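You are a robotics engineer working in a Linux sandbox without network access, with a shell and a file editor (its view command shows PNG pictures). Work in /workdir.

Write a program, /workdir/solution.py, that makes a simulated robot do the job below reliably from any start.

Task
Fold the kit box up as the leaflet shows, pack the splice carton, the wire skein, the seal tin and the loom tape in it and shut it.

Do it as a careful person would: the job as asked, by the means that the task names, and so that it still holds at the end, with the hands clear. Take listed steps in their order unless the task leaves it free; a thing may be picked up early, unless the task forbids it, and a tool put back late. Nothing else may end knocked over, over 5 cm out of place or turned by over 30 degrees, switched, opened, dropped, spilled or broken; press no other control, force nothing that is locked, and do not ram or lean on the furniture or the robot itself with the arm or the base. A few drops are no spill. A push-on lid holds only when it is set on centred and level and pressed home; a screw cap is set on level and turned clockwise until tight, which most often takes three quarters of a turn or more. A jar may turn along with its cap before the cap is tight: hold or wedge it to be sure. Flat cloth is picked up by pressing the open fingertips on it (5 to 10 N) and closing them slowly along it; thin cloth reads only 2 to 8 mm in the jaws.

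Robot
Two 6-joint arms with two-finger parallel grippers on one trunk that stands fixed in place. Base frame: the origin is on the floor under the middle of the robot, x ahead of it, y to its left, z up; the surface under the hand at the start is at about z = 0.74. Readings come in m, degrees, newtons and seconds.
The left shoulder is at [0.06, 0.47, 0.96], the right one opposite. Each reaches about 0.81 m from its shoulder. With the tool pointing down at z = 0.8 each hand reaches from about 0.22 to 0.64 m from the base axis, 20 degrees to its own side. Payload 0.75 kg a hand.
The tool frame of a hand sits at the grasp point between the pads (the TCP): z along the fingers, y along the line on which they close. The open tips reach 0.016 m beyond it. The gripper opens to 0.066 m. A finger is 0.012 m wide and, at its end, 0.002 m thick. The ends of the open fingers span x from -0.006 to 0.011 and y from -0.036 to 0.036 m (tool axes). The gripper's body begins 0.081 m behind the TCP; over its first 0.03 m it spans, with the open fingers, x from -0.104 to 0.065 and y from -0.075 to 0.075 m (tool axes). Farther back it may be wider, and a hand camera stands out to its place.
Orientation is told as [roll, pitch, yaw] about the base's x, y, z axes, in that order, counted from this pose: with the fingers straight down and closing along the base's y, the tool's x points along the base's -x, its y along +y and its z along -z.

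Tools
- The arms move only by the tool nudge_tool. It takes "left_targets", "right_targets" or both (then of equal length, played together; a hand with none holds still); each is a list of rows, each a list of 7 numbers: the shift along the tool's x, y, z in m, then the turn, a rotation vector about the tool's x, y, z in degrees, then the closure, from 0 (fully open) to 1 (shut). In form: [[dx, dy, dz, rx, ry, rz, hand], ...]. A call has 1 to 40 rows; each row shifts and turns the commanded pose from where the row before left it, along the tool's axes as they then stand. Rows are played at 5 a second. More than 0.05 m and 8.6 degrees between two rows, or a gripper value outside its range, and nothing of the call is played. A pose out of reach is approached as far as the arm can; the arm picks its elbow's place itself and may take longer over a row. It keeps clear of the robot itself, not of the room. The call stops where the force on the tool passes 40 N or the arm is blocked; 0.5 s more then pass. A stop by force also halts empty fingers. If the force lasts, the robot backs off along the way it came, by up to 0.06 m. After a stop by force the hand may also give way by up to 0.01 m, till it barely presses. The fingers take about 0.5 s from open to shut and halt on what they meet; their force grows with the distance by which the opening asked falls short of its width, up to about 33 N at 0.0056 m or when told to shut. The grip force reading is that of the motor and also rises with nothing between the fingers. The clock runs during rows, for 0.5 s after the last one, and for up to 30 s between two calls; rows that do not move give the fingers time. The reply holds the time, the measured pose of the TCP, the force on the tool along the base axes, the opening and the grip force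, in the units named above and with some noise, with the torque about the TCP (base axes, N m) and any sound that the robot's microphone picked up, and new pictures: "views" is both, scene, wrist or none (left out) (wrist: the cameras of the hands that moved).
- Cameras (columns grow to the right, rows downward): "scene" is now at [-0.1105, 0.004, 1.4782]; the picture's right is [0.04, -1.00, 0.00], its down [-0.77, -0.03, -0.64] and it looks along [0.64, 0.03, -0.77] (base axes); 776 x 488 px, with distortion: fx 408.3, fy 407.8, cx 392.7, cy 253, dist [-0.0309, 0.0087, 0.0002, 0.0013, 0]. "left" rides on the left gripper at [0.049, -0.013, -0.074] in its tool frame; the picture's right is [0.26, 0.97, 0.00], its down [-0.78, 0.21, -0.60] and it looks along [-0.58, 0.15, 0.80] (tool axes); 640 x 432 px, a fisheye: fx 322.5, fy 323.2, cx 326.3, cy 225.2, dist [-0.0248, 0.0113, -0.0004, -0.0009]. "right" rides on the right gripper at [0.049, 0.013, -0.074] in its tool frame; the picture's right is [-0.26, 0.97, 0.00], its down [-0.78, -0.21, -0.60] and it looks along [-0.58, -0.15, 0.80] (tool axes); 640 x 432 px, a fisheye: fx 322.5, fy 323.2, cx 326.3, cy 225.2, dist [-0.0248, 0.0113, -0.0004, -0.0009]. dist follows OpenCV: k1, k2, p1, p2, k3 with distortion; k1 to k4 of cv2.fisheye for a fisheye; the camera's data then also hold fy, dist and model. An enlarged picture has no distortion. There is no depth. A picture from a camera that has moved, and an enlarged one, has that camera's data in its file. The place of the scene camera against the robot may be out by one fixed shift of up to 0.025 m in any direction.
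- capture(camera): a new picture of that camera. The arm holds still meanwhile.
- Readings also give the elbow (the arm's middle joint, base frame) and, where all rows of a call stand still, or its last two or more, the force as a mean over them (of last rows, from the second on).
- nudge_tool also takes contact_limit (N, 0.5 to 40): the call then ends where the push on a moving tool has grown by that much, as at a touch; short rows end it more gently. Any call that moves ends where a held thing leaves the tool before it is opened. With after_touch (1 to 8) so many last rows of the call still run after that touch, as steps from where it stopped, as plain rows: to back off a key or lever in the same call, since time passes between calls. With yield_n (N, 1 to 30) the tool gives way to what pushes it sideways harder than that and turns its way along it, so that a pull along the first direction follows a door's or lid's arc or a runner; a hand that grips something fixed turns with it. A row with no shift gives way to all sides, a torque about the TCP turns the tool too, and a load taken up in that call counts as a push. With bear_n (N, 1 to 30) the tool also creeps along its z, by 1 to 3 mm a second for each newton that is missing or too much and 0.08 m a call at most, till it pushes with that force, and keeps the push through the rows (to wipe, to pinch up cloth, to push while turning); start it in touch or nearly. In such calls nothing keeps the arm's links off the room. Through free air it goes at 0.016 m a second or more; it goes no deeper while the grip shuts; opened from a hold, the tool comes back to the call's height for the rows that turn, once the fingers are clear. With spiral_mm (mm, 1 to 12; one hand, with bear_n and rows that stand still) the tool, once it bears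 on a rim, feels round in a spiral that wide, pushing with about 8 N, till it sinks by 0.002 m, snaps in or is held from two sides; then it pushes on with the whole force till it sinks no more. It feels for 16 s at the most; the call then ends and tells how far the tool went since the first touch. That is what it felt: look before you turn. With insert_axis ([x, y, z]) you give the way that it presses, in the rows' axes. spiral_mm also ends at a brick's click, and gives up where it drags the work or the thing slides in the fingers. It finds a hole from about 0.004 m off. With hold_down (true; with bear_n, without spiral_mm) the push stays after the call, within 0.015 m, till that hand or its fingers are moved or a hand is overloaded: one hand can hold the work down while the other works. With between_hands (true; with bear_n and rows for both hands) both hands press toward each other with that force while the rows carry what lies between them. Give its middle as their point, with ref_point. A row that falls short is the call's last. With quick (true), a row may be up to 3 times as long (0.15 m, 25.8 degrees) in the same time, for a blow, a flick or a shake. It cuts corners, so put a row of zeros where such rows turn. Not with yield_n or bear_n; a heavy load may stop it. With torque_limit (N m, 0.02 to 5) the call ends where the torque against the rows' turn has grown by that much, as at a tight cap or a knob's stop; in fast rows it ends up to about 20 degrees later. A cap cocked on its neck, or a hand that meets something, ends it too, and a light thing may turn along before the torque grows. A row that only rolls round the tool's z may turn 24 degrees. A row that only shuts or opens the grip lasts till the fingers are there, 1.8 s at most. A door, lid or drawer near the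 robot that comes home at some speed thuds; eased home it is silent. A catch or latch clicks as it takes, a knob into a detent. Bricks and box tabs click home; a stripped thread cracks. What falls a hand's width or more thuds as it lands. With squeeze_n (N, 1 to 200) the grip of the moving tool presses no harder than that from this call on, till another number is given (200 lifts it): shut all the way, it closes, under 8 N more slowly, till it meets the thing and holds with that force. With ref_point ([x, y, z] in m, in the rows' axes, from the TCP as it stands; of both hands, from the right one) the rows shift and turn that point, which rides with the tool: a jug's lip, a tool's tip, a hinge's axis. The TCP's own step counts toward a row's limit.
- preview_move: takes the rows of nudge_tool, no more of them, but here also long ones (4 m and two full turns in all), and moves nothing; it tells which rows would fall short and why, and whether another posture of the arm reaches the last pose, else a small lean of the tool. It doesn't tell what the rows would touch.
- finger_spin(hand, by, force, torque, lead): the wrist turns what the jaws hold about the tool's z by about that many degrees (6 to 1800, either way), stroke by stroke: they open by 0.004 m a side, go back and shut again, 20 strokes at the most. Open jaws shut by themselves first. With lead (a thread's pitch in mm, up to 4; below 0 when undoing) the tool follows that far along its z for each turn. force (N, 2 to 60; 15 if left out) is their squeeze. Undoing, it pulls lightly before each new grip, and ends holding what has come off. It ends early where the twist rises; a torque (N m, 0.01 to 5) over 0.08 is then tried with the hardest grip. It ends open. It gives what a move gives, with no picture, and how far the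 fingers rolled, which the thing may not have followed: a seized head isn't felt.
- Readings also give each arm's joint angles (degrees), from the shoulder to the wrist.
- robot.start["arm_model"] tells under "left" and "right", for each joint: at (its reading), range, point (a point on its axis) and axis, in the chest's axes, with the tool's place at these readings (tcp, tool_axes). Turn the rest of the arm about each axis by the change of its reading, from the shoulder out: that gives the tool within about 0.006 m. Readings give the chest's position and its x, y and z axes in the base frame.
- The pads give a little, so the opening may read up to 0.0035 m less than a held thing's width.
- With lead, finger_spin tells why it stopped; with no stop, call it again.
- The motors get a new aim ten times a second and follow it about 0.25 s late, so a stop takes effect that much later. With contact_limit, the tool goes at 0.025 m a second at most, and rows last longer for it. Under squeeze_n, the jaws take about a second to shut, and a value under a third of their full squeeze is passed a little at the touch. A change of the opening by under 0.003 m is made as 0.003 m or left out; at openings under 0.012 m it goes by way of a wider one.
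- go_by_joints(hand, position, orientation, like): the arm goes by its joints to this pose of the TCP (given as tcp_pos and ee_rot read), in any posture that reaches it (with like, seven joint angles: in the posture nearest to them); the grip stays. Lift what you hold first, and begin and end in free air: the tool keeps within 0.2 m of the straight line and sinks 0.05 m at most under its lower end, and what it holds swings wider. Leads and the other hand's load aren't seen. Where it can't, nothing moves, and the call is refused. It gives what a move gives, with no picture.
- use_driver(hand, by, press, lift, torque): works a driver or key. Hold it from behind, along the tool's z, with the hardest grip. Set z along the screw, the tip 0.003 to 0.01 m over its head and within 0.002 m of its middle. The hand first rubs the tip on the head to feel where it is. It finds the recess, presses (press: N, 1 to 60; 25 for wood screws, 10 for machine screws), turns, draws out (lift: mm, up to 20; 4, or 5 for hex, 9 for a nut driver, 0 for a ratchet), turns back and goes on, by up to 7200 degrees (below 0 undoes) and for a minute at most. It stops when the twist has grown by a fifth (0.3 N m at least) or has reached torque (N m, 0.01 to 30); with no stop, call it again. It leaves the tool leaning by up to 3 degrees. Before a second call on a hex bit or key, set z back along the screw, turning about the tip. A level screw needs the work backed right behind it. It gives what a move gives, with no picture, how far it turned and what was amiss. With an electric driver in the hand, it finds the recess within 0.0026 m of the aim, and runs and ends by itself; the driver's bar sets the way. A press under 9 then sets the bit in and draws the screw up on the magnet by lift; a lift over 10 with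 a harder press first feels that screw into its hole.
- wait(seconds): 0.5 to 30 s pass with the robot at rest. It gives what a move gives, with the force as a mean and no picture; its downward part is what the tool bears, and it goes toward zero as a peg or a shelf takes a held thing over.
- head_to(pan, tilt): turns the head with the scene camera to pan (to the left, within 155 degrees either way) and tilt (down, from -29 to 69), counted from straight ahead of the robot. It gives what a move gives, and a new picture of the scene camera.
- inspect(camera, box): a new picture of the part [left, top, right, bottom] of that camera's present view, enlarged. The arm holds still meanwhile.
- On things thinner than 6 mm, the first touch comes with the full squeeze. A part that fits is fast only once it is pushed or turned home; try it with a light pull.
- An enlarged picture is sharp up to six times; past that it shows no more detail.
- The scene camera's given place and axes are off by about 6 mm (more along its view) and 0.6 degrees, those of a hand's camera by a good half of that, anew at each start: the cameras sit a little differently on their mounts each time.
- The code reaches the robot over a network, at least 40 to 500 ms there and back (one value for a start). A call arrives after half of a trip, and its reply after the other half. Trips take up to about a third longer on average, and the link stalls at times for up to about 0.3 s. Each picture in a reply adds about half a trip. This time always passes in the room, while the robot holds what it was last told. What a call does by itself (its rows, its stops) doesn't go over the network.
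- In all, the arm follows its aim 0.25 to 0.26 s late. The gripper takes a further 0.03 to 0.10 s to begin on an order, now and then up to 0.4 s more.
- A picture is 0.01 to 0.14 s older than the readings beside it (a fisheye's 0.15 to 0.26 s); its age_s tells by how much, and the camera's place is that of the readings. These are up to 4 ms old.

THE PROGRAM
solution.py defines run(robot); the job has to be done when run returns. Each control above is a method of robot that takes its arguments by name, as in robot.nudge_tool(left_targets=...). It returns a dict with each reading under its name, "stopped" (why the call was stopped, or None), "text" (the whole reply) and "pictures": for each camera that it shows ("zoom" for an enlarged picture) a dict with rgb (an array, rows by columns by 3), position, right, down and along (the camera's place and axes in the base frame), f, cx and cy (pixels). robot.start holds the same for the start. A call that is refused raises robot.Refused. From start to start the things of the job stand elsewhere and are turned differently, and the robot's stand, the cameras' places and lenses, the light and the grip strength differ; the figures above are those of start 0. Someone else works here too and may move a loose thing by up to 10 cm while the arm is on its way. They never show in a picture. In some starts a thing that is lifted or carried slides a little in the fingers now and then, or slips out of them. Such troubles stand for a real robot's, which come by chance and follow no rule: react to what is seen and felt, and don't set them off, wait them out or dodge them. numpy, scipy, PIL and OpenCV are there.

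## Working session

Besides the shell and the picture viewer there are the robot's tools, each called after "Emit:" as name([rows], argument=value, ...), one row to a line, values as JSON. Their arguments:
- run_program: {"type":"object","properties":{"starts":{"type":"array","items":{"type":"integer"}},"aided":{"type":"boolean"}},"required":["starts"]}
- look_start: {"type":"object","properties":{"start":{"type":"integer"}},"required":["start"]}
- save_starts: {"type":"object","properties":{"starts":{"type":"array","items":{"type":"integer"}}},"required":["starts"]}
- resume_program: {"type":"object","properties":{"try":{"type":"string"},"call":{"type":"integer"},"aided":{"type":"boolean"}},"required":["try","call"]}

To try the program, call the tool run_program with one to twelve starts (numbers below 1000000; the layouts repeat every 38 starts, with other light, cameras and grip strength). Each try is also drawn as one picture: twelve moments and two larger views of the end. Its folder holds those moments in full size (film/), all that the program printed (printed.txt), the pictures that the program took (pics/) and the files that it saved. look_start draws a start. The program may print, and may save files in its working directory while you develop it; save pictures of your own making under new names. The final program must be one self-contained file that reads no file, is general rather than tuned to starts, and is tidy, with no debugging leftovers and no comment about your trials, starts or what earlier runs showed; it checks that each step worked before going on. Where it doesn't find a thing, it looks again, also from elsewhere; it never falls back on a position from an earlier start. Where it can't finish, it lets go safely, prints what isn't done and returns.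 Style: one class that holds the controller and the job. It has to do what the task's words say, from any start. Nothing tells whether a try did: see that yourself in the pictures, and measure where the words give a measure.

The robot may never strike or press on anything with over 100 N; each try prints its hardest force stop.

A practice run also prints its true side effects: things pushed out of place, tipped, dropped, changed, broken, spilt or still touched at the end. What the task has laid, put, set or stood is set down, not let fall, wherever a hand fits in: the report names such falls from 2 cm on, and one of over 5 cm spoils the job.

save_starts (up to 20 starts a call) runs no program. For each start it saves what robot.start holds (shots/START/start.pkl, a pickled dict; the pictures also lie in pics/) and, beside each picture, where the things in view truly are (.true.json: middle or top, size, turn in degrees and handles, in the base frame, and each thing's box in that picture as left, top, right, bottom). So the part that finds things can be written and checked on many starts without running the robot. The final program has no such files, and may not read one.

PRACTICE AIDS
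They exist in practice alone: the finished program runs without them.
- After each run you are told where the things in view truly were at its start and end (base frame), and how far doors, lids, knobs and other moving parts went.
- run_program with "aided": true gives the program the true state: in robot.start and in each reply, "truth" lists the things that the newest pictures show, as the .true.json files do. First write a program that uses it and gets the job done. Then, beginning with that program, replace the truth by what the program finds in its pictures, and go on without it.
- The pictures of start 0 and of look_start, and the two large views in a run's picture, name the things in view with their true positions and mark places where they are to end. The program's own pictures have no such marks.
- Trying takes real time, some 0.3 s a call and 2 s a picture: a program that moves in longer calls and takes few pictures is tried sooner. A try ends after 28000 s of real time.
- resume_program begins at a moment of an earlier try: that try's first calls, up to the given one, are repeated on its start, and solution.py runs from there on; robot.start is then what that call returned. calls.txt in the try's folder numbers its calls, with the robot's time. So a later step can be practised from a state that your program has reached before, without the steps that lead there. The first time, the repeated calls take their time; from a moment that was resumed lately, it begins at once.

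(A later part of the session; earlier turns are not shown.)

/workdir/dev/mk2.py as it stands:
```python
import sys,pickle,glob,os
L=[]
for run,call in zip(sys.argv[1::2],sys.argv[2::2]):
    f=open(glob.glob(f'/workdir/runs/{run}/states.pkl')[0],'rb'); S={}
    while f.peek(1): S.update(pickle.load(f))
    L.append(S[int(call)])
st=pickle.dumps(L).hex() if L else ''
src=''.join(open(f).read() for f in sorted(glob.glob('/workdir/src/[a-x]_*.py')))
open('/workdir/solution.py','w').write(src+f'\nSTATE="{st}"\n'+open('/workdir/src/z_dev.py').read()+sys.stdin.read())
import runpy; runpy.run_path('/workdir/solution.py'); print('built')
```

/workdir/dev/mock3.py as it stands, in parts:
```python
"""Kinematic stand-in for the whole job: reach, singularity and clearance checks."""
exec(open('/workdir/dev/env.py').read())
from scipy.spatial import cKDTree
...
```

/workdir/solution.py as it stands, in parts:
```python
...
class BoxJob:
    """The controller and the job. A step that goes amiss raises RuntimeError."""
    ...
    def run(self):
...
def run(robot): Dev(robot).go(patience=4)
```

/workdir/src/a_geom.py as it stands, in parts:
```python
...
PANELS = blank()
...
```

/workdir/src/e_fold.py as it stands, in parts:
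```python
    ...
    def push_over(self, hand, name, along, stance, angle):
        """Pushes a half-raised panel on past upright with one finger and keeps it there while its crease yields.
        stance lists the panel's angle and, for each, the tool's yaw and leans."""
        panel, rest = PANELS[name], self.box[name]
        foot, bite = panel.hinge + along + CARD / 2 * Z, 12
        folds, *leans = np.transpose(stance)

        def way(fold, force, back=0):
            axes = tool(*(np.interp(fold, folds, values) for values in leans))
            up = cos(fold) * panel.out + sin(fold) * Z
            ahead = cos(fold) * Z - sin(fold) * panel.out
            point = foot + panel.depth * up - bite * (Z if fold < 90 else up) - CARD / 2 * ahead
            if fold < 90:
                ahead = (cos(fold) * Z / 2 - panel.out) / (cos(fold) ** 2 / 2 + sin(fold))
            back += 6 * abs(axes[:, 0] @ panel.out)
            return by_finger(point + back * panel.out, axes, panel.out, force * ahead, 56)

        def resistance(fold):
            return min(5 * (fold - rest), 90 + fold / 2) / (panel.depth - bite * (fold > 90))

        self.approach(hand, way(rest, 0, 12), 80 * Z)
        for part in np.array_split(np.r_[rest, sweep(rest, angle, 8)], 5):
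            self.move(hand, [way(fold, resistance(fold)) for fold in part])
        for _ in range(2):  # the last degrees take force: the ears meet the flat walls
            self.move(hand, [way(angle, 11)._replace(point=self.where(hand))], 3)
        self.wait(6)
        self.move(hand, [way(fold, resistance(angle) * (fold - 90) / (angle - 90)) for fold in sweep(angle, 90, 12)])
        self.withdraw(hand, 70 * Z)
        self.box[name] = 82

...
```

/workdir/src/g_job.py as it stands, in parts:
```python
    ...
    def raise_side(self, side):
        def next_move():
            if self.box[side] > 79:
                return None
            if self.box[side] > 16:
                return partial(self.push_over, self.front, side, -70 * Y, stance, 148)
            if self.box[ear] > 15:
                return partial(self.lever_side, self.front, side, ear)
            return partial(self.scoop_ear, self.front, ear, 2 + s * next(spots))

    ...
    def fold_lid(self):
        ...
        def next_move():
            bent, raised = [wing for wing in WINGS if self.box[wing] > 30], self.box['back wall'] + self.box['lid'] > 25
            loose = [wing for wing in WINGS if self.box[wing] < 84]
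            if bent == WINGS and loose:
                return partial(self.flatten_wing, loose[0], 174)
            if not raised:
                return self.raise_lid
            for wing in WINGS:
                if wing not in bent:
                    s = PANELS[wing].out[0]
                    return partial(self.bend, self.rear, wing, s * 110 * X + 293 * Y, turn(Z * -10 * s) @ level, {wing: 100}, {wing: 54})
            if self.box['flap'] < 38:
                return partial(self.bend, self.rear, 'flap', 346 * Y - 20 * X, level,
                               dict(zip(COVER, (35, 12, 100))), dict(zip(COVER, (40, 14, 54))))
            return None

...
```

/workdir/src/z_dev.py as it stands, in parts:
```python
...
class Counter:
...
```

View /workdir/runs/111_start74/film.png

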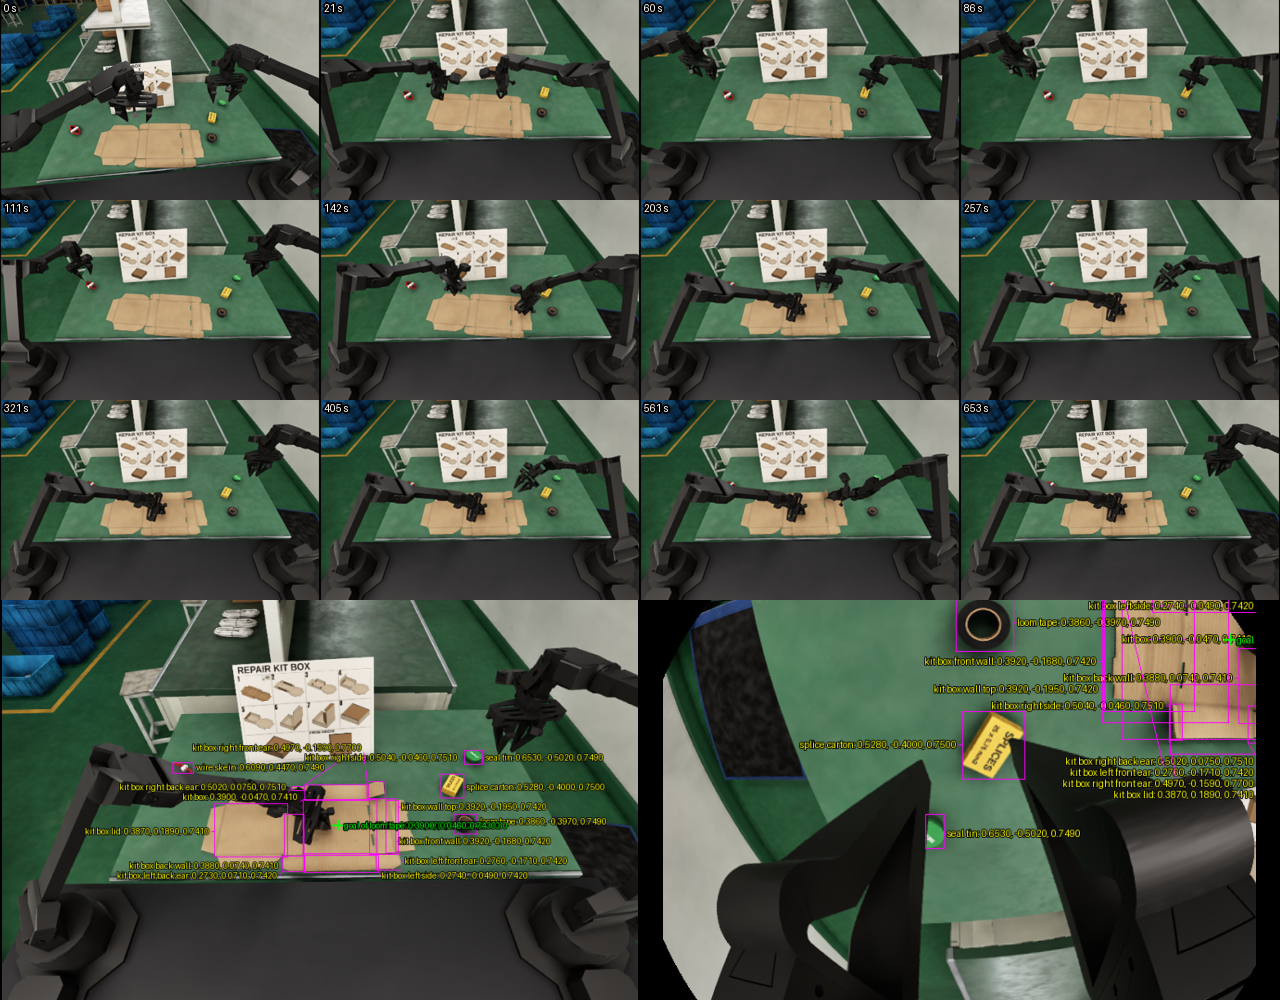

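```bash
cd /workdir && cat > dev/sides.py <<'E'
import glob,re,sys
for r in sys.argv[1:]:
  for d in sorted(glob.glob(f'/workdir/runs/{r}_start*')):
    try: L=open(d+'/trace.txt').read().split('\n')
    except: continue
    out=[];last=None;first=None
    for l in L:
        if ' DO ' in l: last=l.split()[2:5]
        if 'STEP raising' in l: side='fS' if 'far' in l else 'nS'; last=['start']; ear=side[0]+'fE'
        if 'STEP turning' in l: break
        if ' LOOK ' in l and last:
            if first is None: first=' '.join(re.findall(r'\(([+-]\d+)\)',l)[:3])
            m=re.search(side+r'=(\S+)',l); e=re.search(ear+r'=(\S+)',l)
            if last[0] in('lever_side','push_over') : out.append(f'{last[0][0]}:{side}{m[1]}')
            elif last[0]=='scoop_ear': out.append(f's:{m[1]}/E{e[1]}')
            last=None
    print(d.split('/')[-1],first,'|',' '.join(out[:11]))
E
python3 dev/sides.py 100 103 104 105 106 111; grep CAL runs/111_start74/trace.txt; sed -n 95,155p runs/111_start74/trace.txt | cut -c1-170
```

```text
100_start15 +6 +6 +1 | s:-2(-2)/E4(-0) s:-2(-2)/E30(-2) l:fS22(-2) p:fS86(+1) s:0(+0)/E23(+1) l:nS25(-0) p:nS83(-0)
100_start21 +6 +2 +0 | s:-4(-4)/E20(-2) l:fS18(-8) p:fS89(+3) s:2(+2)/E22(+0) l:nS24(-0) p:nS86(-1)
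100_start29 +0 +0 +0 | s:-2(-2)/E7(-0) s:-2(-2)/E30(-2) l:fS21(-4) p:fS88(+2) s:0(+0)/E9(+2) s:0(+0)/E26(-1) l:nS26(-0) p:nS84(-0)
100_start33 -3 +4 +1 | s:-2(-2)/E20(-1) l:fS21(-4) p:fS87(+1) s:2(+2)/E24(+2) l:nS24(-0) p:nS82(-0)
100_start49 -2 +1 -0 | s:-3(-3)/E20(-2) l:fS22(-4) p:fS88(+2) s:0(+0)/E-0(-1) s:0(+0)/E20(-2) l:nS24(+0) p:nS84(-1)
100_start5 -1 -7 -0 | s:-0(-1)/E21(-1) l:fS24(-2) p:fS88(+2) s:3(+3)/E20(-2) l:nS24(+0) p:nS82(+0)
103_start44 None | 
103_start46 -5 +1 +0 | s:0(+0)/E19(+0) l:fS24(-3) p:fS88(+2) s:-1(-1)/E18(+3) l:nS24(-1) p:nS82(-1)
104_start38 -2 -2 -0 | s:-4(-4)/E16(-1) l:fS18(-7) p:fS88(+3) s:2(+2)/E18(-1) l:nS25(+0) p:nS84(-2)
104_start40 -0 -3 -0 | s:-3(-3)/E6(-1) s:-3(-3)/E30(-3) l:fS20(-6) p:fS88(+3) s:1(+1)/E22(-1) l:nS24(-1) p:nS86(-0)
104_start42 +2 +1 +0 | s:-2(-2)/E9(-0) s:-2(-3)/E30(-3) l:fS20(-4) p:fS94(+2) s:2(+2)/E20(-2) l:nS24(-1) p:nS84(-1)
104_start44 -1 +2 +0 | s:-1(-1)/E16(-0) l:fS24(-2) p:fS87(+2) s:-2(-2)/E24(+1) l:nS24(-2) p:nS80(-1)
104_start60 +5 -1 -0 | s:-1(-1)/E20(-1) l:fS23(-2) p:fS89(+1) s:-2(-2)/E0(+0) s:-2(-2)/E0(+0) s:-1(-1)/E0(+0) s:-1(-1)/E0(+0) s:-1(-1)/E0(+0) s:-0(-0)/E22(+3) l:nS26(+0) p:nS80(-0)
104_start63 +4 +4 +0 | s:-2(-2)/E8(-1) s:-2(-2)/E28(-1) l:fS22(-4) p:fS89(+3) s:2(+2)/E18(+2) l:nS24(-1) p:nS86(-1)
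105_start38 -2 -1 -0 | s:-4(-4)/E16(-0) l:fS20(-6) p:fS90(+3) s:-0(-0)/E20(+0) l:nS25(-0) p:nS85(-2)
105_start39 +5 +4 +0 | s:-1(-1)/E20(-1) l:fS22(-2) p:fS86(+2) s:2(+2)/E21(-2) l:nS24(-1) p:nS81(-1)
105_start41 -2 +0 -0 | s:-2(-2)/E18(-1) l:fS22(-4) p:fS88(+2) s:0(+0)/E22(-1) l:nS26(-0) p:nS82(-0)
105_start47 -4 +1 +0 | s:-2(-2)/E4(-1) s:-2(-3)/E30(-2) l:fS21(-5) p:fS88(+3) s:2(+2)/E20(-3) l:nS25(+0) p:nS87(-0)
105_start48 +6 +3 +0 | s:-2(-2)/E17(-0) l:fS22(-4) p:fS87(+2) s:2(+2)/E18(-5) l:nS24(-0) p:nS83(-2)
105_start50 -0 -1 -0 | s:-4(-4)/E20(-1) l:fS20(-6) p:fS90(+4) s:0(+0)/E-0(-1) s:0(+0)/E-0(-1) s:0(+0)/E24(-0) l:nS26(+0) p:nS81(-2)
105_start51 -1 +1 -0 | s:-1(-1)/E19(-1) l:fS22(-3) p:fS88(+2) s:-2(-2)/E22(-0) l:nS24(-1) p:nS82(-1)
105_start52 +0 +3 +0 | s:-5(-5)/E17(-3) l:fS16(-9) p:fS88(+4) s:2(+2)/E6(-2) s:1(+1)/E24(-0) l:nS24(+0) p:nS83(-1)
106_start45 -3 +2 +0 | s:-2(-2)/E8(-0) s:-1(-2)/E30(-2) l:fS22(-4) p:fS82(+1) s:0(+0)/E20(-2) l:nS24(-1) p:nS82(-0)
106_start54 -0 -3 -0 | s:-2(-2)/E8(-1) s:-2(-2)/E32(-3) l:fS19(-6) p:fS83(+4) s:-0(-0)/E8(-1) s:0(+0)/E24(-2) l:nS24(-1) p:nS81(-1)
106_start56 +1 +4 +0 | s:-2(-2)/E21(-1) l:fS22(-5) p:fS88(+3) s:-1(-1)/E8(+0) s:-0(-1)/E28(+2) l:nS25(-0) p:nS70(-2) p:nS84(-2)
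106_start57 -5 +7 +1 | s:-3(-3)/E22(-0) l:fS21(-5) p:fS88(+3) s:-1(-1)/E23(+2) l:nS25(-0) p:nS84(-1)
106_start58 +5 -2 +0 | s:-2(-2)/E22(-2) l:fS20(-6) p:fS89(+3) s:0(+0)/E22(-1) l:nS24(-1) p:nS82(-2)
106_start62 +1 +9 +1 | s:-4(-4)/E20(-1) l:fS19(-7) p:fS88(+3) s:0(+0)/E23(+0) l:nS24(-1) p:nS84(-1)
106_start64 -1 -1 -0 | s:-3(-3)/E16(-1) l:fS20(-6) p:fS91(+3) s:1(+1)/E22(-0) l:nS26(+0) p:nS85(-1)
106_start65 +3 -4 -0 | s:-2(-2)/E1(-0) s:-2(-3)/E28(-2) l:fS18(-5) p:fS78(+3) p:fS92(+2) s:1(+1)/E15(-1) s:0(+0)/E30(-0) l:nS24(-1) p:nS86(-1)
111_start66 +7 +8 +1 | s:-2(-2)/E15(-2) s:-2(-2)/E42(-2) l:fS-2(-3) l:fS20(-6) p:fS89(+2) s:2(+2)/E20(+0) l:nS25(-0) p:nS86(-1)
111_start68 -1 +5 -0 | s:-2(-2)/E16(-2) l:fS21(-5) p:fS89(+3) s:0(+0)/E19(-3) l:nS25(-0) p:nS88(+3)
111_start69 +2 +2 +1 | s:-2(-2)/E22(-0) l:fS20(-6) p:fS88(+3) s:-0(-0)/E8(-1) s:-1(-1)/E27(+0) l:nS23(-3) p:nS84(-2)
111_start70 +4 +4 +1 | s:-1(-2)/E20(-1) l:fS22(-5) p:fS88(+3) s:1(+1)/E24(+2) l:nS24(-1) p:nS84(-1)
111_start72 +7 +3 +0 | s:-2(-2)/E21(-1) l:fS22(-4) p:fS88(+2) s:2(+2)/E4(+2) s:1(+1)/E24(-0) l:nS24(-1) p:nS82(-1)
111_start73 -4 -4 -0 | s:-4(-4)/E4(+1) s:-4(-4)/E30(-2) l:fS18(-7) p:fS88(+3) s:0(+0)/E6(-1) s:0(+0)/E26(+0) l:nS25(+0) p:nS82(-1)
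111_start74 +5 -1 -0 | s:-4(-4)/E0(+0) s:-4(-4)/E7(-2) s:-4(-4)/E31(-2) l:fS16(-8) l:fS15(-7) l:fS15(-7) l:fS16(-7) l:fS16(-8) l:fS16(-7) l:fS16(-7) l:fS16(-7)
111_start75 +1 +2 +0 | s:-2(-2)/E4(-2) s:-2(-2)/E29(-2) l:fS22(-4) p:fS89(+3) s:-2(-2)/E19(-3) l:nS25(-0) p:nS84(-0)
14 CAL edge 246.0 leaflet 642.0 {'left': array([-2.2,  0.1,  0.2,  4. , -4.1,  7.4]), 'right': array([-1. ,  0.2, -0.4,  0.3,  1.7, -1.3])} [-1.8 -5.8 -1.1  0.4 -0.1 -0.8]
76 trim left [ 0.1  0.5 -0.4  0.5  0.3  0.1]
77   approac l -14,26,15 e1,1,0 F0,2,2 g0.0 | 
78   hold l -13,25,5 e2,0,2 F2,-5,17 g0.0 | X=389
79 LOOK 0.005 X=395(+6) Y=-50(-1) YA=-1(-0) fS=-4(-4) ffE=0(+0)
79 DO scoop_ear far front ear
80   approac r 119,-126,90 e-1,3,-1 F-2,0,0 g65.8 | 
80 trim right [ 0.3  0.1 -0.1  0.1  0.   0.3]
81   approac r 118,-127,21 e-3,1,0 F-1,0,1 g65.8 | 
82   touch_d r 118,-128,7 e-2,1,1 F-3,-1,5 g65.8 | 
83   touch_d r 118,-128,7 e-2,1,3 F-6,-5,10 g65.8 | 
84   touch_d r 119,-128,7 e-1,1,6 F-8,-5,14 g65.8 | 
85   slide_t r 115,-123,8 e1,-3,1 F2,-5,-1 g66.0 | 
86   scoop_e r 100,-84,52 e-14,17,-3 F-5,-3,0 g65.8 | 
87   scoop_e r 115,-119,27 e0,1,2 F2,0,1 g65.8 | 
88   withdra r 115,-143,66 e1,-3,1 F0,0,-1 g65.8 | 
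89   park r 27,-375,241 e-1,-1,-1 F3,1,0 g65.8 | 
90 LOOK 0.005 X=395(+6) Y=-49(-1) YA=-0(-0) fS=-4(-4) ffE=0(+0)
90 DO scoop_ear far front ear
91   approac r 120,-127,92 e0,2,1 F-4,-2,0 g65.8 | 
92   approac r 120,-128,23 e0,1,2 F0,0,1 g65.8 | 
93   touch_d r 120,-128,9 e0,1,2 F0,0,2 g65.8 | 
94   touch_d r 120,-128,8 e0,1,4 F-1,-1,6 g65.8 | 
95   slide_t r 115,-123,8 e0,-3,1 F1,-7,-2 g66.0 | 
96   scoop_e r 100,-85,52 e-15,16,-3 F-4,-2,0 g65.8 | ffE=9
97   scoop_e r 115,-119,28 e1,1,3 F2,1,1 g65.8 | 
98   withdra r 114,-143,66 e-1,-2,1 F1,0,-1 g65.8 | 
99   park r 22,-376,241 e-2,0,-1 F3,0,0 g65.8 | 
100 LOOK 0.005 X=396(+6) Y=-48(-1) YA=0(-0) fS=-4(-4) ffE=7(-2)
100 DO scoop_ear far front ear
101   approac r 124,-129,93 e-1,0,2 F-4,-2,1 g65.8 | 
101 trim right [ 0.1 -0.5  0.4 -0.1  0.   0. ]
102   approac r 126,-128,22 e1,1,1 F1,0,1 g65.8 | 
103   touch_d r 125,-128,7 e0,1,0 F-2,-2,6 g65.8 | 
104   touch_d r 125,-128,7 e0,1,3 F-5,-2,9 g65.8 | 
105   touch_d r 125,-128,7 e0,1,6 F-8,-5,13 g65.8 | 
106   slide_t r 118,-118,8 e-2,1,1 F3,-5,-1 g66.0 | ffE=12 Y=-46
107   scoop_e r 105,-82,49 e-13,15,-5 F-4,-3,1 g65.8 | ffE=68 YA=1
108   scoop_e r 120,-116,27 e2,0,2 F2,1,1 g65.8 | ffE=33
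109   withdra r 119,-140,64 e1,-4,-1 F0,0,-2 g65.8 | 
110   park r 20,-378,240 e-1,-1,-2 F3,0,0 g65.8 | 
111 LOOK 0.005 X=396(+6) Y=-47(-2) YA=0(-0) fS=-4(-4) ffE=31(-2)
111 DO lever_side far side far front ear
112   approac r 119,-163,50 e0,0,-1 F-3,-1,1 g39.8 | 
113   approac r 118,-153,21 e0,0,-1 F-4,0,0 g39.8 | 
114   lever_s r 121,-113,17 e1,-2,-1 F-1,-1,0 g2.1 | ffE=45
115   lever_s r 97,-113,37 e4,-1,3 F5,-1,3 g1.8 | fS=48
116   lever_s r 106,-112,28 e-1,-1,-1 F-3,-1,1 g29.9 | ffE=33 fS=24
117   withdra r 101,-155,71 e2,-2,-1 F2,2,-2 g29.9 | 
118   park r 18,-378,238 e-2,-1,-4 F0,0,-2 g29.9 | 
119 LOOK 0.006 X=396(+6) Y=-48(-1) YA=0(-0) fS=16(-8) ffE=20(-13)
119 DO lever_side far side far front ear
120   approac r 118,-163,50 e0,0,-1 F-3,0,1 g39.8 | 
121   approac r 119,-154,20 e1,-1,-1 F-3,0,0 g39.8 | 
122   lever_s r 115,-113,26 e3,-2,-1 F4,1,-2 g0.0 | ffE=59
123   lever_s r 88,-108,28 e-5,4,-5 F3,0,-1 g0.0 | ffE=72
124   lever_s r 108,-115,29 e1,-4,-1 F-3,-1,1 g29.9 | ffE=82
125   withdra r 100,-154,72 e1,-1,0 F3,1,-2 g29.9 | ffE=42
126   park r 18,-379,240 e-3,-1,-2 F0,-1,-3 g29.9 | 
127 LOOK 0.006 X=395(+6) Y=-48(-1) YA=0(-0) fS=15(-7) ffE=31(-11)
127 DO lever_side far side far front ear
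128   approac r 117,-163,51 e-1,0,-1 F-3,0,2 g40.0 | 
```

```bash
cd /workdir && cat > dev/margins.py <<'E'
import glob,re,sys,collections
D=collections.defaultdict(list)
def short(n): return ''.join(w[0] for w in n.split()[:-1])+n.split()[-1][:1 if ' ' in n else 2].upper()+('i' if 'wing' in n else '')
for r in sys.argv[1:]:
  for d in sorted(glob.glob(f'/workdir/runs/{r}_start*')):
    try: L=open(d+'/trace.txt').read().split('\n')
    except: continue
    last=None; cnt=collections.Counter()
    for l in L:
        if ' DO ' in l: last=l.split()[2:]; cnt[' '.join(last)]+=1
        if ' LOOK ' in l and last:
            V={k:(int(a),int(b) if b else None) for k,a,b in re.findall(r'(\w+)=(-?\d+)(?:\(([+-]\d+)\))?',l)}
            m=last[0]
            if m=='push_ear': K=[short(' '.join(last[1:]))]
            elif m in('scoop_front','seat_tabs','press_wall'): K=['fW']
            elif m=='raise_lid': V['sum']=(V['bW'][0]+V['LI'][0],None if None in(V['bW'][1],V['LI'][1]) else V['bW'][1]+V['LI'][1]); K=['sum']; m+=str(cnt[m])
            elif m in('bend','flatten_wing'): K=[short(' '.join(last[1:]))]
            elif m=='tuck_flap': V['sum']=(V['bW'][0]+V['LI'][0],None); K=['sum']
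            else: K=[]
            for k in K:
                if k in V: D[m+' '+k].append(V[k])
            if m=='bend' and last[1]=='flap':
                for k in('fWi','nWi'): D['end '+k].append(V[k])
                D['end sum'].append((V['bW'][0]+V['LI'][0],None))
            if m=='flatten_wing': D['flat sum'].append((V['bW'][0]+V['LI'][0],None))
            if m=='scoop_front': D['scoop top+inner'].append((V['wT'][0]+V['iW'][0],None))
            last=None
for k,v in D.items():
    e=[b for a,b in v if b is not None]
    print(k,' '.join(str(a) for a in sorted(a for a,b in v)),'| err',(min(e),max(e)) if e else '')
E
python3 dev/margins.py 100 103 104 105 106 111
```

```text
push_ear fbE 5 85 86 86 86 86 86 86 86 86 87 87 87 87 87 87 87 87 88 88 88 88 88 88 88 88 88 88 88 88 89 89 89 89 89 90 91 | err (-2, 3)
push_ear nbE 90 90 91 92 92 92 92 92 93 93 93 93 94 94 94 94 94 94 94 94 94 94 94 94 95 95 95 95 95 95 96 96 96 96 96 97 | err (0, 5)
push_ear ffE 82 84 85 86 86 86 86 86 86 86 87 87 87 87 87 88 88 88 88 88 89 89 89 89 89 89 89 89 89 89 89 89 90 91 92 93 | err (-2, 4)
push_ear nfE 85 86 87 87 88 88 88 88 88 88 89 89 89 89 89 89 89 90 90 90 90 90 90 90 90 90 91 91 91 91 91 91 91 92 93 93 | err (-1, 5)
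scoop_front fW -2 12 18 18 21 22 22 22 22 22 22 22 22 22 22 22 22 22 22 23 23 23 23 23 23 23 24 24 24 24 24 24 24 24 24 25 25 25 | err (-13, 1)
scoop top+inner 2 2 3 3 3 3 4 4 4 4 4 4 4 4 4 4 5 5 5 5 5 5 5 5 6 6 6 6 6 6 6 7 7 8 10 12 16 20 | err 
press_wall fW 87 89 89 89 89 89 89 90 90 90 90 90 90 90 90 90 90 90 90 90 90 90 90 90 90 90 90 90 90 90 91 91 91 91 92 92 92 92 | err (-2, 3)
raise_lid1 sum 43 44 45 45 45 45 45 45 45 45 45 45 45 45 45 46 46 46 46 46 46 46 46 46 46 46 46 46 47 47 47 47 47 47 47 47 | err (-2, 3)
bend fWi 31 33 34 36 38 39 41 41 42 44 48 48 48 50 52 52 53 53 53 54 55 56 56 56 56 56 56 56 57 58 58 58 58 59 60 60 60 60 | err 
bend nWi 50 50 50 50 51 51 51 51 52 52 52 52 52 52 52 52 52 52 52 52 52 52 52 52 52 52 52 52 52 52 52 53 53 53 53 54 | err 
flatten_wing fWi 96 98 98 98 98 98 98 98 98 98 98 98 99 99 99 99 99 99 100 100 100 100 100 100 100 100 100 100 100 100 100 101 101 101 102 102 | err 
flat sum 2 2 3 3 3 3 3 3 3 3 3 3 3 3 3 3 3 3 3 3 3 3 3 3 3 3 3 3 3 3 3 3 3 3 3 3 3 3 3 3 3 3 3 3 3 3 3 3 3 3 3 3 3 3 3 3 3 3 3 3 3 3 3 3 3 4 4 4 4 4 4 4 | err 
flatten_wing nWi 94 95 96 96 96 96 96 96 96 96 96 96 96 96 96 96 96 96 96 96 96 96 96 96 96 96 97 97 98 98 98 98 98 99 99 102 | err 
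raise_lid2 sum 45 46 46 46 46 46 46 46 46 46 46 46 46 47 47 47 47 47 47 47 47 47 47 47 47 47 47 47 47 47 47 47 47 47 47 47 | err (0, 4)
bend FL 46 48 48 48 48 49 49 49 49 50 50 50 50 50 50 50 50 50 51 51 51 51 52 52 52 52 52 52 52 52 52 52 52 52 53 54 | err (-6, 1)
end fWi 96 97 97 98 98 98 98 98 98 98 98 98 98 98 98 98 98 98 98 98 99 99 99 99 99 99 99 100 100 100 100 100 100 100 100 100 | err 
end nWi 94 94 94 95 95 95 96 96 96 96 96 96 96 96 96 96 96 96 96 96 96 96 96 97 97 97 97 97 98 98 98 98 98 98 98 98 | err 
end sum 45 46 46 46 46 46 46 46 46 46 46 46 46 46 46 46 46 47 47 47 47 47 47 47 47 47 47 47 47 47 47 47 47 47 47 47 | err 
tuck_flap sum 184 184 184 184 185 185 185 186 187 187 188 188 188 188 188 188 188 189 189 189 189 190 190 190 190 190 190 191 191 191 191 192 192 192 192 | err 
seat_tabs fW 87 88 89 89 89 89 90 90 90 90 90 90 90 90 90 90 90 90 90 90 90 90 90 90 90 91 91 91 91 92 92 92 92 92 | err (-2, 2)
```

```bash
cd /workdir; for r in 100 103 104 105 106 111; do for d in runs/${r}_start*; do awk '/DO raise_lid/{n++} n==1&&/LOOK/{print $(NF-1),$NF; exit}' $d/trace.txt; done; done | sed 's/.Wi=//g' | tr '\n' ';'; echo; grep -E "LOOK.* fW=(1[0-9])[( ]" runs/1[01][0-9]_start*/trace.txt | cut -c1-170; echo; grep -E "LOOK.*fWi=([12][0-9]|30)[( ]" runs/1[01][0-9]_start*/trace.txt | cut -c1-170; for r in 100 103 104 105 106 111; do for d in runs/${r}_start*; do grep -B1 -m1 "DO scoop_front" $d/trace.txt | head -1| grep -oE "(fW|wT|iW)=-?[0-9]+" | sed 's/..=//' | tr '\n' ' '; echo -n ';'; done; done
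```

```text
0 -0;-1 0;4 1;1 1;0 0;0 2;0 -0;1 0;1 2;-0 -2;5 4;2 3;2 0;-1 0;4 2;-1 -2;-1 -1;-1 -2;0 -0;0 -2;-0 3;4 1;2 -1;0 -2;2 2;0 0;-0 1;-4 -4;2 2;3 1;0 1;-4 -4;2 0;0 -0;0 1;-2 -2;
runs/105_start50/trace.txt:211 LOOK 0.006 X=402(+5) Y=-48(-2) YA=1(+1) fW=12(-12) wT=8(+7) iW=8 fS=90(+9) nS=73(-6)
runs/105_start50/trace.txt:225 LOOK 0.006 X=402(+5) Y=-48(-2) YA=1(+1) fW=18(-13) wT=16(+14) iW=4 fS=90(+9) nS=73(-6)
runs/111_start69/trace.txt:242 LOOK 0.005 X=419(+5) Y=-44(+3) YA=-2(+1) fW=18(-8) wT=4 iW=8 fS=88(+6) nS=78(-4)

runs/105_start47/trace.txt:271 LOOK 0.004 X=412(-5) Y=77(+1) YA=-1(+0) bW=34(+1) LI=11(-1) FL=-2(-3) fWi=30 nWi=52
runs/111_start73/trace.txt:289 LOOK 0.002 X=413(-4) Y=76(-5) YA=0(-0) bW=35(-1) LI=10(+1) FL=-2(-3) fWi=30 nWi=51
0 -5 8 ;0 -0 -2 ;-0 2 2 ;-1 2 -1 ;0 0 0 ;0 0 2 ;;-1 -4 5 ;-2 -0 3 ;0 3 -3 ;-2 3 6 ;-0 -2 4 ;-1 3 0 ;-1 2 2 ;-1 -0 1 ;0 -6 8 ;0 0 2 ;-1 1 4 ;-2 6 -1 ;-5 0 8 ;0 -1 -2 ;-1 -1 1 ;-2 4 3 ;0 0 0 ;0 -2 2 ;0 -2 1 ;-2 2 -0 ;-2 2 1 ;0 1 -3 ;-2 3 0 ;0 -0 0 ;1 -2 2 ;-1 -2 4 ;-0 0 -0 ;-1 0 -0 ;-2 5 -3 ;;0 -1 2 ;
```

```bash
cd /workdir && python3 - <<'E'
import sys; sys.path.insert(0,'/workdir/dev'); from ed import *
s=open('src/g_job.py').read()
if 'self.box[side] > 16' in s:
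    sub('g',"self.box[side] > 16","self.box[side] > 10","self.box[wing] > 30","self.box[wing] > 18")
    sub('e',"""        panel, rest = PANELS[name], self.box[name]
        foot, bite""","""        panel, rest = PANELS[name], max(self.box[name], 20)
        foot, bite""")
E
grep -n "side\] > 10\|wing\] > 18" src/g_job.py; grep -n "max(self.box\[name\], 20)" src/e_fold.py
echo 'def run(robot): Dev(robot).go(2,patience=4)' | python3 dev/mk2.py 111_start74 149
```

```text
75:            if self.box[side] > 10:
127:            bent, raised = [wing for wing in WINGS if self.box[wing] > 18], self.box['back wall'] + self.box['lid'] > 25
105:        panel, rest = PANELS[name], max(self.box[name], 20)
built
```

Emit:
resume_program(try="runs/111_start74", call=149, aided=true)

```text
start 74: the program ran to its end; ended at 1143 s after 355 calls; force stops 0; side effects: none; picture: runs/112_start74/film.png
truly, at the start (base frame, m): kit box middle [0.382, -0.076, 0.741], turned -6.0 degrees; splice carton middle [0.529, -0.389, 0.75], turned -26.0 degrees; kit box inside top [0.382, -0.074, 0.743], turned -6.0 degrees; wire skein middle [0.522, 0.442, 0.749], turned 47.0 degrees; seal tin middle [0.653, -0.502, 0.749], turned -150.0 degrees; loom tape middle [0.381, -0.337, 0.749], turned 140.0 degrees; kit box inner wall middle [0.364, -0.25, 0.741], turned to 0.0 degrees (shut 90.0, open 0.0); kit box left back ear middle [0.279, 0.056, 0.741], turned to 0.0 degrees (shut 90.0, open 0.0); kit box wall top middle [0.367, -0.223, 0.741], turned to -0.0 degrees (shut 90.0, open 0.0); kit box front wall middle [0.37, -0.196, 0.741], turned to -0.0 degrees (shut 90.0, open 0.0); kit box left side middle [0.267, -0.064, 0.741], turned to 0.0 degrees (shut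 90.0, open 0.0); kit box back wall middle [0.394, 0.045, 0.741], turned to -0.0 degrees (shut 90.0, open 0.0); kit box left lid wing middle [0.301, 0.173, 0.741], turned to 0.0 degrees (shut 90.0, open 0.0); kit box left front ear middle [0.255, -0.186, 0.741], turned to 0.0 degrees (shut 90.0, open 0.0); kit box right front ear middle [0.485, -0.209, 0.741], turned to -0.0 degrees (shut 90.0, open 0.0); kit box lid middle [0.406, 0.159, 0.741], turned to 0.0 degrees (shut 90.0, open 0.0)
truly, at the end (base frame, m): kit box middle [0.401, -0.023, 0.741], turned 0.0 degrees; kit box inside top [0.401, -0.021, 0.743], turned 0.0 degrees; wire skein middle [0.356, 0.006, 0.752], turned -90.0 degrees; kit box wall top middle [0.401, -0.116, 0.79], turned to 84.1 degrees (shut 90.0, open 0.0); kit box front wall middle [0.401, -0.12, 0.766], turned to 89.4 degrees (shut 90.0, open 0.0); kit box inner wall middle [0.401, -0.113, 0.767], turned to 95.0 degrees (shut 90.0, open 0.0); kit box lid flap middle [0.401, -0.109, 0.764], turned to 87.0 degrees (shut 90.0, open 0.0); kit box left front ear middle [0.339, -0.116, 0.766], turned to 89.6 degrees (shut 90.0, open 0.0); kit box back wall middle [0.401, 0.074, 0.766], turned to 88.8 degrees (shut 90.0, open 0.0); kit box left back ear middle [0.336, 0.07, 0.766], turned to 91.3 degrees (shut 90.0, open 0.0)
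truly, parts that move: kit box inner wall turns from 90 (shut) to 0 (open) degrees: 0 at the start, 0 to 111.6 on the way, 95 at the end; kit box left back ear turns from 90 (shut) to 0 (open) degrees: 0 at the start, -19.6 to 162 on the way, 91.3 at the end; kit box wall top turns from 90 (shut) to 0 (open) degrees: -0 at the start, -0.2 to 87.3 on the way, 84.1 at the end; kit box front wall turns from 90 (shut) to 0 (open) degrees: -0 at the start, -0.3 to 93.4 on the way, 89.4 at the end; kit box left side turns from 90 (shut) to 0 (open) degrees: 0 at the start, 0 to 142.9 on the way, 89.1 at the end; kit box back wall turns from 90 (shut) to 0 (open) degrees: -0 at the start, -0 to 90.6 on the way, 88.8 at the end; kit box left lid wing turns from 90 (shut) to 0 (open) degrees: 0 at the start, 0 to 172 on the way, 96.9 at the end; kit box left front ear turns from 90 (shut) to 0 (open) degrees: 0 at the start, -21.3 to 151.1 on the way, 89.6 at the end
The box is folded, packed and shut.
```

```bash
cd /workdir; python3 dev/sum.py 112 | cut -c1-300; awk '/DO roll_front/{p=1} /DO raise_lid/{if(p&&n++>0)exit} p' runs/112_start74/trace.txt | cut -c1-175 | head -60; grep -nE "wT=|iW=" runs/112_start74/trace.txt | tail -8 | cut -c1-170; grep -nE "wT=|iW=" runs/106_start62/trace.txt | tail -12 | cut -c1-170
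```

```text
== 112_start74
  again: {'push_over far side': 3, 'raise_lid': 2} slides 0 maxwrong 0.012
  force: 208:touch_:r29 392:bear:l28 2
  reach:  heard: 324:click, click  unseen: 0
  packed: rton [40 33] kein [-44  29] tape [ 43 -36] tin [-26 -50] | last X=406(+5) Y=-24(-1) YA=-0(-0) bW=90(+1) LI=102(+9) FL=90(+3)
302 DO roll_front
303   approac r 2,-221,50 e2,0,1 F2,0,2 g23.9 | 
304   approac r 1,-211,20 e1,0,1 F-2,0,1 g23.9 | 
305   roll_fr r 1,-88,66 e1,-1,2 F0,-2,5 g50.2 | iW=13 wT=29 fW=93 ffE=106 nfE=115 nS=81
306   roll_fr r 1,-77,49 e1,-4,1 F-4,-5,7 g50.7 | wT=58 ffE=109 nfE=113 fS=80
307   roll_fr r 2,-80,45 e2,0,2 F0,2,7 g51.2 | wT=63 fW=92 nfE=109
308   roll_fr r 1,-83,41 e1,1,3 F0,4,8 g51.2 | wT=73 fW=88 ffE=107 nfE=106 fS=84 nS=85
309   roll_fr r 1,-85,33 e1,-1,1 F-1,2,8 g51.2 | wT=87 fW=85 ffE=104 nfE=102 fS=90 nS=90
310   roll_fr r 5,-80,27 e5,-2,4 F0,-2,8 g50.2 | wT=76 iW=38 ffE=102 nfE=94 fS=92
312   roll_fr r 0,-81,18 e0,-1,-1 F0,1,2 g42.1 | iW=71 wT=63 ffE=89 nfE=89 fS=87 nS=87
313   roll_fr r -1,-85,9 e-1,0,-1 F-2,-1,1 g27.0 | iW=83 fW=88 wT=75 Y=-48
313 DO seat_tabs
314   seat_ta r -1,-89,11 e-1,4,1 F3,6,-3 g20.3 | iW=87 wT=79 fS=88 nS=88
315   pinch r 0,-93,11 e0,0,2 F-4,-3,10 g8.3 | fW=90 iW=109 wT=72
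316   seat_ta r -2,-91,35 e-2,2,-1 F0,3,1 g16.1 | wT=67 iW=93 fW=88
317   pinch r -1,-93,36 e-1,0,0 F1,1,0 g8.6 | wT=68 iW=112 fW=90 X=387 YA=-2
318   seat_ta r 2,-93,21 e2,0,7 F-2,-2,18 g8.8 | iW=105 wT=75
319   seat_ta r 1,-95,33 e1,-2,0 F-1,0,-2 g14.8 | iW=104
320   pinch r 1,-93,34 e1,0,1 F-1,1,0 g8.6 | iW=106
321   seat_ta r 1,-93,15 e1,0,1 F3,4,14 g9.1 | iW=102 wT=78
322   seat_ta r 2,-92,38 e2,1,2 F1,2,-2 g14.8 | 
323   pinch r 2,-94,38 e2,-1,2 F0,1,-1 g8.8 | 
324   seat_ta r 4,-93,17 e4,0,3 F2,2,16 g9.1 !!['heard: click, click'] | iW=100 wT=80
325   seat_ta r 4,-93,15 e4,0,1 F-1,-1,-1 g27.8 | 
326   withdra r 2,-94,86 e2,-1,2 F0,0,-2 g27.8 | 
327   park r 41,-373,240 e-2,0,-2 F0,0,-2 g27.8 | 
328 LOOK 0.011 X=391(+4) Y=-50(-1) YA=-2(-1) fW=90(+0) wT=90(+11) iW=90(-10)
328 DO press_wall
329   approac r -1,-89,93 e-1,0,1 F-2,-3,1 g49.9 | 
330   approac r 0,-88,64 e0,1,2 F0,1,1 g49.9 | 
331   press_w r -2,-89,51 e-2,0,-1 F2,3,24 g49.9 | wT=86 iW=93
332   withdra r -1,-90,122 e-1,0,0 F0,0,-2 g49.9 | 
333   park r 40,-373,240 e-2,1,-2 F0,1,-2 g49.9 | 
334 LOOK 0.002 X=392(+6) Y=-50(-1) YA=-2(-0) fW=90(+1) wT=90(+3) iW=90(-2) fS=92(+3) nS=88(-1)
335   withdra l 0,55,102 e1,2,-1 F0,1,-2 g0.0 | 
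335 STEP folding the lid t=764
336   park l 26,469,238 e-4,1,-3 F0,1,-2 g0.0 | 
337 LOOK 0.004 X=392(+6) Y=-50(-1) YA=-2(-0)
338   approac r -20,-95,79 e0,-2,-1 F-1,-2,2 g27.8 | 
339   approac r -19,-93,22 e1,0,2 F2,2,2 g27.8 | 
340   grip_fr r -18,-93,21 e2,0,1 F0,0,8 g8.3 | 
341 LOOK 0.002 X=392(+6) Y=-50(-1) YA=-2(-0) bW=0(+0) LI=0 FL=-2 fWi=-4 nWi=1
341 DO raise_lid
342   approac l 1,354,72 e1,-3,1 F0,0,1 g65.8 | 
342 trim left [-0.2  0.4 -0.1 -1.   0.5  0.5]
343   approac l 0,355,31 e0,-2,0 F-2,0,1 g65.8 | 
344   raise_l r -18,-98,22 e2,0,1 F2,2,2 g8.3 | LI=-2 bW=17 TI=11
345   raise_l l -1,321,32 e-1,0,-1 F1,1,-2 g65.8 | Y=-50
346   raise_l r -19,-96,21 e1,-3,1 F-2,-2,3 g8.3 | LI=2 bW=2 TI=0
347   raise_l r -19,-96,21 e1,-3,1 F-1,-2,3 g8.3 l -2,309,109 e-2,0,-3 F0,0,-3 g43.4 | LI=11 bW=14
348   raise_l r -14,-99,21 e6,-6,1 F-2,-7,7 g8.3 l -2,52,249 e-2,3,-1 F-3,3,0 g36.4 | X=408 Y=76 YA=-0 bW=86
349   raise_l r -14,-98,21 e6,-5,1 F-2,-6,6 g8.3 l 0,-19,223 e0,3,-1 F-3,3,0 g36.4 | LI=29 bW=91
350   raise_l r -14,-98,21 e6,-5,1 F-2,-5,6 g8.3 l -2,219,215 e-2,0,1 F-1,0,2 g36.4 | LI=12 bW=45
351   raise_l l -3,260,271 e-3,1,-2 F0,0,-1 g36.4 | LI=10 Y=77 bW=36
352   park l 25,337,240 e-2,0,0 F0,1,1 g36.4 | 
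353 LOOK 0.006 X=415(+6) Y=77(-1) YA=-0(+0) bW=34(-0) LI=12(+1) FL=1(-0) fWi=0 nWi=2
353 DO bend far wing
354   approac l 126,310,213 e-3,1,-2 F-5,-1,0 g50.4 | bW=38 LI=7
354 trim left [ 0.2 -0.1  0.8 -0.4  0.1  0.7]
355   approac l 110,238,138 e0,0,1 F1,1,1 g50.4 | LI=10 bW=36
188:320   pinch r 1,-93,34 e1,0,1 F-1,1,0 g8.6 | iW=106
189:321   seat_ta r 1,-93,15 e1,0,1 F3,4,14 g9.1 | iW=102 wT=78
192:324   seat_ta r 4,-93,17 e4,0,3 F2,2,16 g9.1 !!['heard: click, click'] | iW=100 wT=80
196:328 LOOK 0.011 X=391(+4) Y=-50(-1) YA=-2(-1) fW=90(+0) wT=90(+11) iW=90(-10)
200:331   press_w r -2,-89,51 e-2,0,-1 F2,3,24 g49.9 | wT=86 iW=93
203:334 LOOK 0.002 X=392(+6) Y=-50(-1) YA=-2(-0) fW=90(+1) wT=90(+3) iW=90(-2) fS=92(+3) nS=88(-1)
380:479   grip_fr r -18,-94,21 e2,-1,1 F0,-1,6 g8.3 | iW=95
382:481   withdra r -19,-93,90 e1,0,0 F0,-1,-2 g28.3 | wT=84
252:222   roll_fr r -1,-85,12 e-1,0,2 F-3,-2,3 g28.0 | iW=57 fW=89 wT=97
254:223   seat_ta r -1,-88,12 e-1,5,2 F5,7,-5 g21.4 | iW=72 wT=90
255:224   pinch r -1,-93,13 e-1,0,3 F0,1,-5 g8.4 | iW=108 wT=72 nS=88
256:225   seat_ta r -1,-94,37 e-1,-1,1 F0,0,-2 g15.2 | wT=70
257:226   pinch r 0,-93,39 e0,0,3 F1,1,0 g8.4 | iW=111 fW=90 fS=88
258:227   seat_ta r 4,-93,26 e4,0,12 F-4,-4,24 g8.8 !!['heard: click, click'] | wT=79 iW=101
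262:231 LOOK 0.004 X=407(+1) Y=-49(+8) YA=2(+1) fW=92(+2) wT=90(+11) iW=90(-10)
266:234   press_w r -2,-90,51 e-2,0,-1 F2,1,30 g49.6 !!r 30N | wT=90 iW=90
269:237 LOOK 0.003 X=407(+1) Y=-49(+8) YA=2(+1) fW=92(+2) wT=90(+0) iW=90(+1) fS=90(+1) nS=88(-1)
286:251   raise_l r -18,-97,18 e2,-4,-2 F-2,-5,3 g8.4 l -1,52,248 e-1,3,-3 F-3,4,-2 g36.6 | iW=94 wT=86 X=414 Y=67 bW=87 TI=3
288:253   raise_l r -18,-96,17 e2,-3,-3 F-1,-3,2 g8.4 l -1,219,215 e-1,-1,0 F0,0,1 g36.4 | iW=96 wT=85 LI=12 bW=46 TI=0
464:399   withdra r -20,-94,90 e0,-1,0 F0,0,-3 g28.4 | wT=83 bW=31 LI=10
```

```bash
cd /workdir && awk '/STEP raising the near/{exit} /LOOK|DO /' runs/112_start74/trace.txt | cut -c1-140; cat > dev/final.py <<'E'
import glob,runpy,ast,re
src=''.join(open(f).read() for f in sorted(glob.glob('/workdir/src/[a-x]_*.py')))+'\n\ndef run(robot):\n    BoxJob(robot).run()\n'
open('/workdir/solution.py','w').write(src); runpy.run_path('/workdir/solution.py')
t=ast.parse(src)
names={n.name for n in ast.walk(t) if isinstance(n,(ast.FunctionDef,ast.ClassDef))}|{n.id for n in ast.walk(t) if isinstance(n,ast.Name) and isinstance(n.ctx,ast.Store)}|{a.asname or a.name for n in ast.walk(t) if isinstance(n,(ast.Import,ast.ImportFrom)) for a in n.names}|{n.attr for n in ast.walk(t) if isinstance(n,ast.Attribute) and isinstance(n.ctx,ast.Store)}
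used={n.id for n in ast.walk(t) if isinstance(n,ast.Name) and isinstance(n.ctx,ast.Load)}|{n.attr for n in ast.walk(t) if isinstance(n,ast.Attribute) and isinstance(n.ctx,ast.Load)}
print('unused',names-used)
for f in ast.walk(t):
    if isinstance(f,ast.FunctionDef):
        st={n.id for n in ast.walk(f) if isinstance(n,ast.Name) and isinstance(n.ctx,ast.Store)}|{a.arg for a in f.args.args}
        ld={n.id for n in ast.walk(f) if isinstance(n,ast.Name) and isinstance(n.ctx,ast.Load)}
        if st-ld-{'_'}: print(f.name,st-ld)
print(src.count('\n'),'lines, longest',max(map(len,src.split('\n'))))
E
python3 dev/final.py; cp solution.py dev/final_v1.py
```

```text
150 LOOK 0.008 X=395(+5) Y=-48(-2) YA=0(-0) fS=16 ffE=36(-9)
154 LOOK 0.006 X=396(+6) Y=-49(-1) YA=0(-0) fS=16(-7) ffE=36(-9)
154 DO push_over far side
168 LOOK 0.005 X=395(+6) Y=-50(-1) YA=-0(-0) fS=12(-6) ffE=28(-8)
168 DO push_over far side
182 LOOK 0.006 X=394(+6) Y=-50(-1) YA=-1(-0) fS=15(-8) ffE=23(-12)
182 DO push_over far side
196 LOOK 0.005 X=391(+6) Y=-52(-2) YA=-2(-0) fS=85(+4) ffE=1(+0)
unused {'_', '__init__'}
1446 lines, longest 145
```

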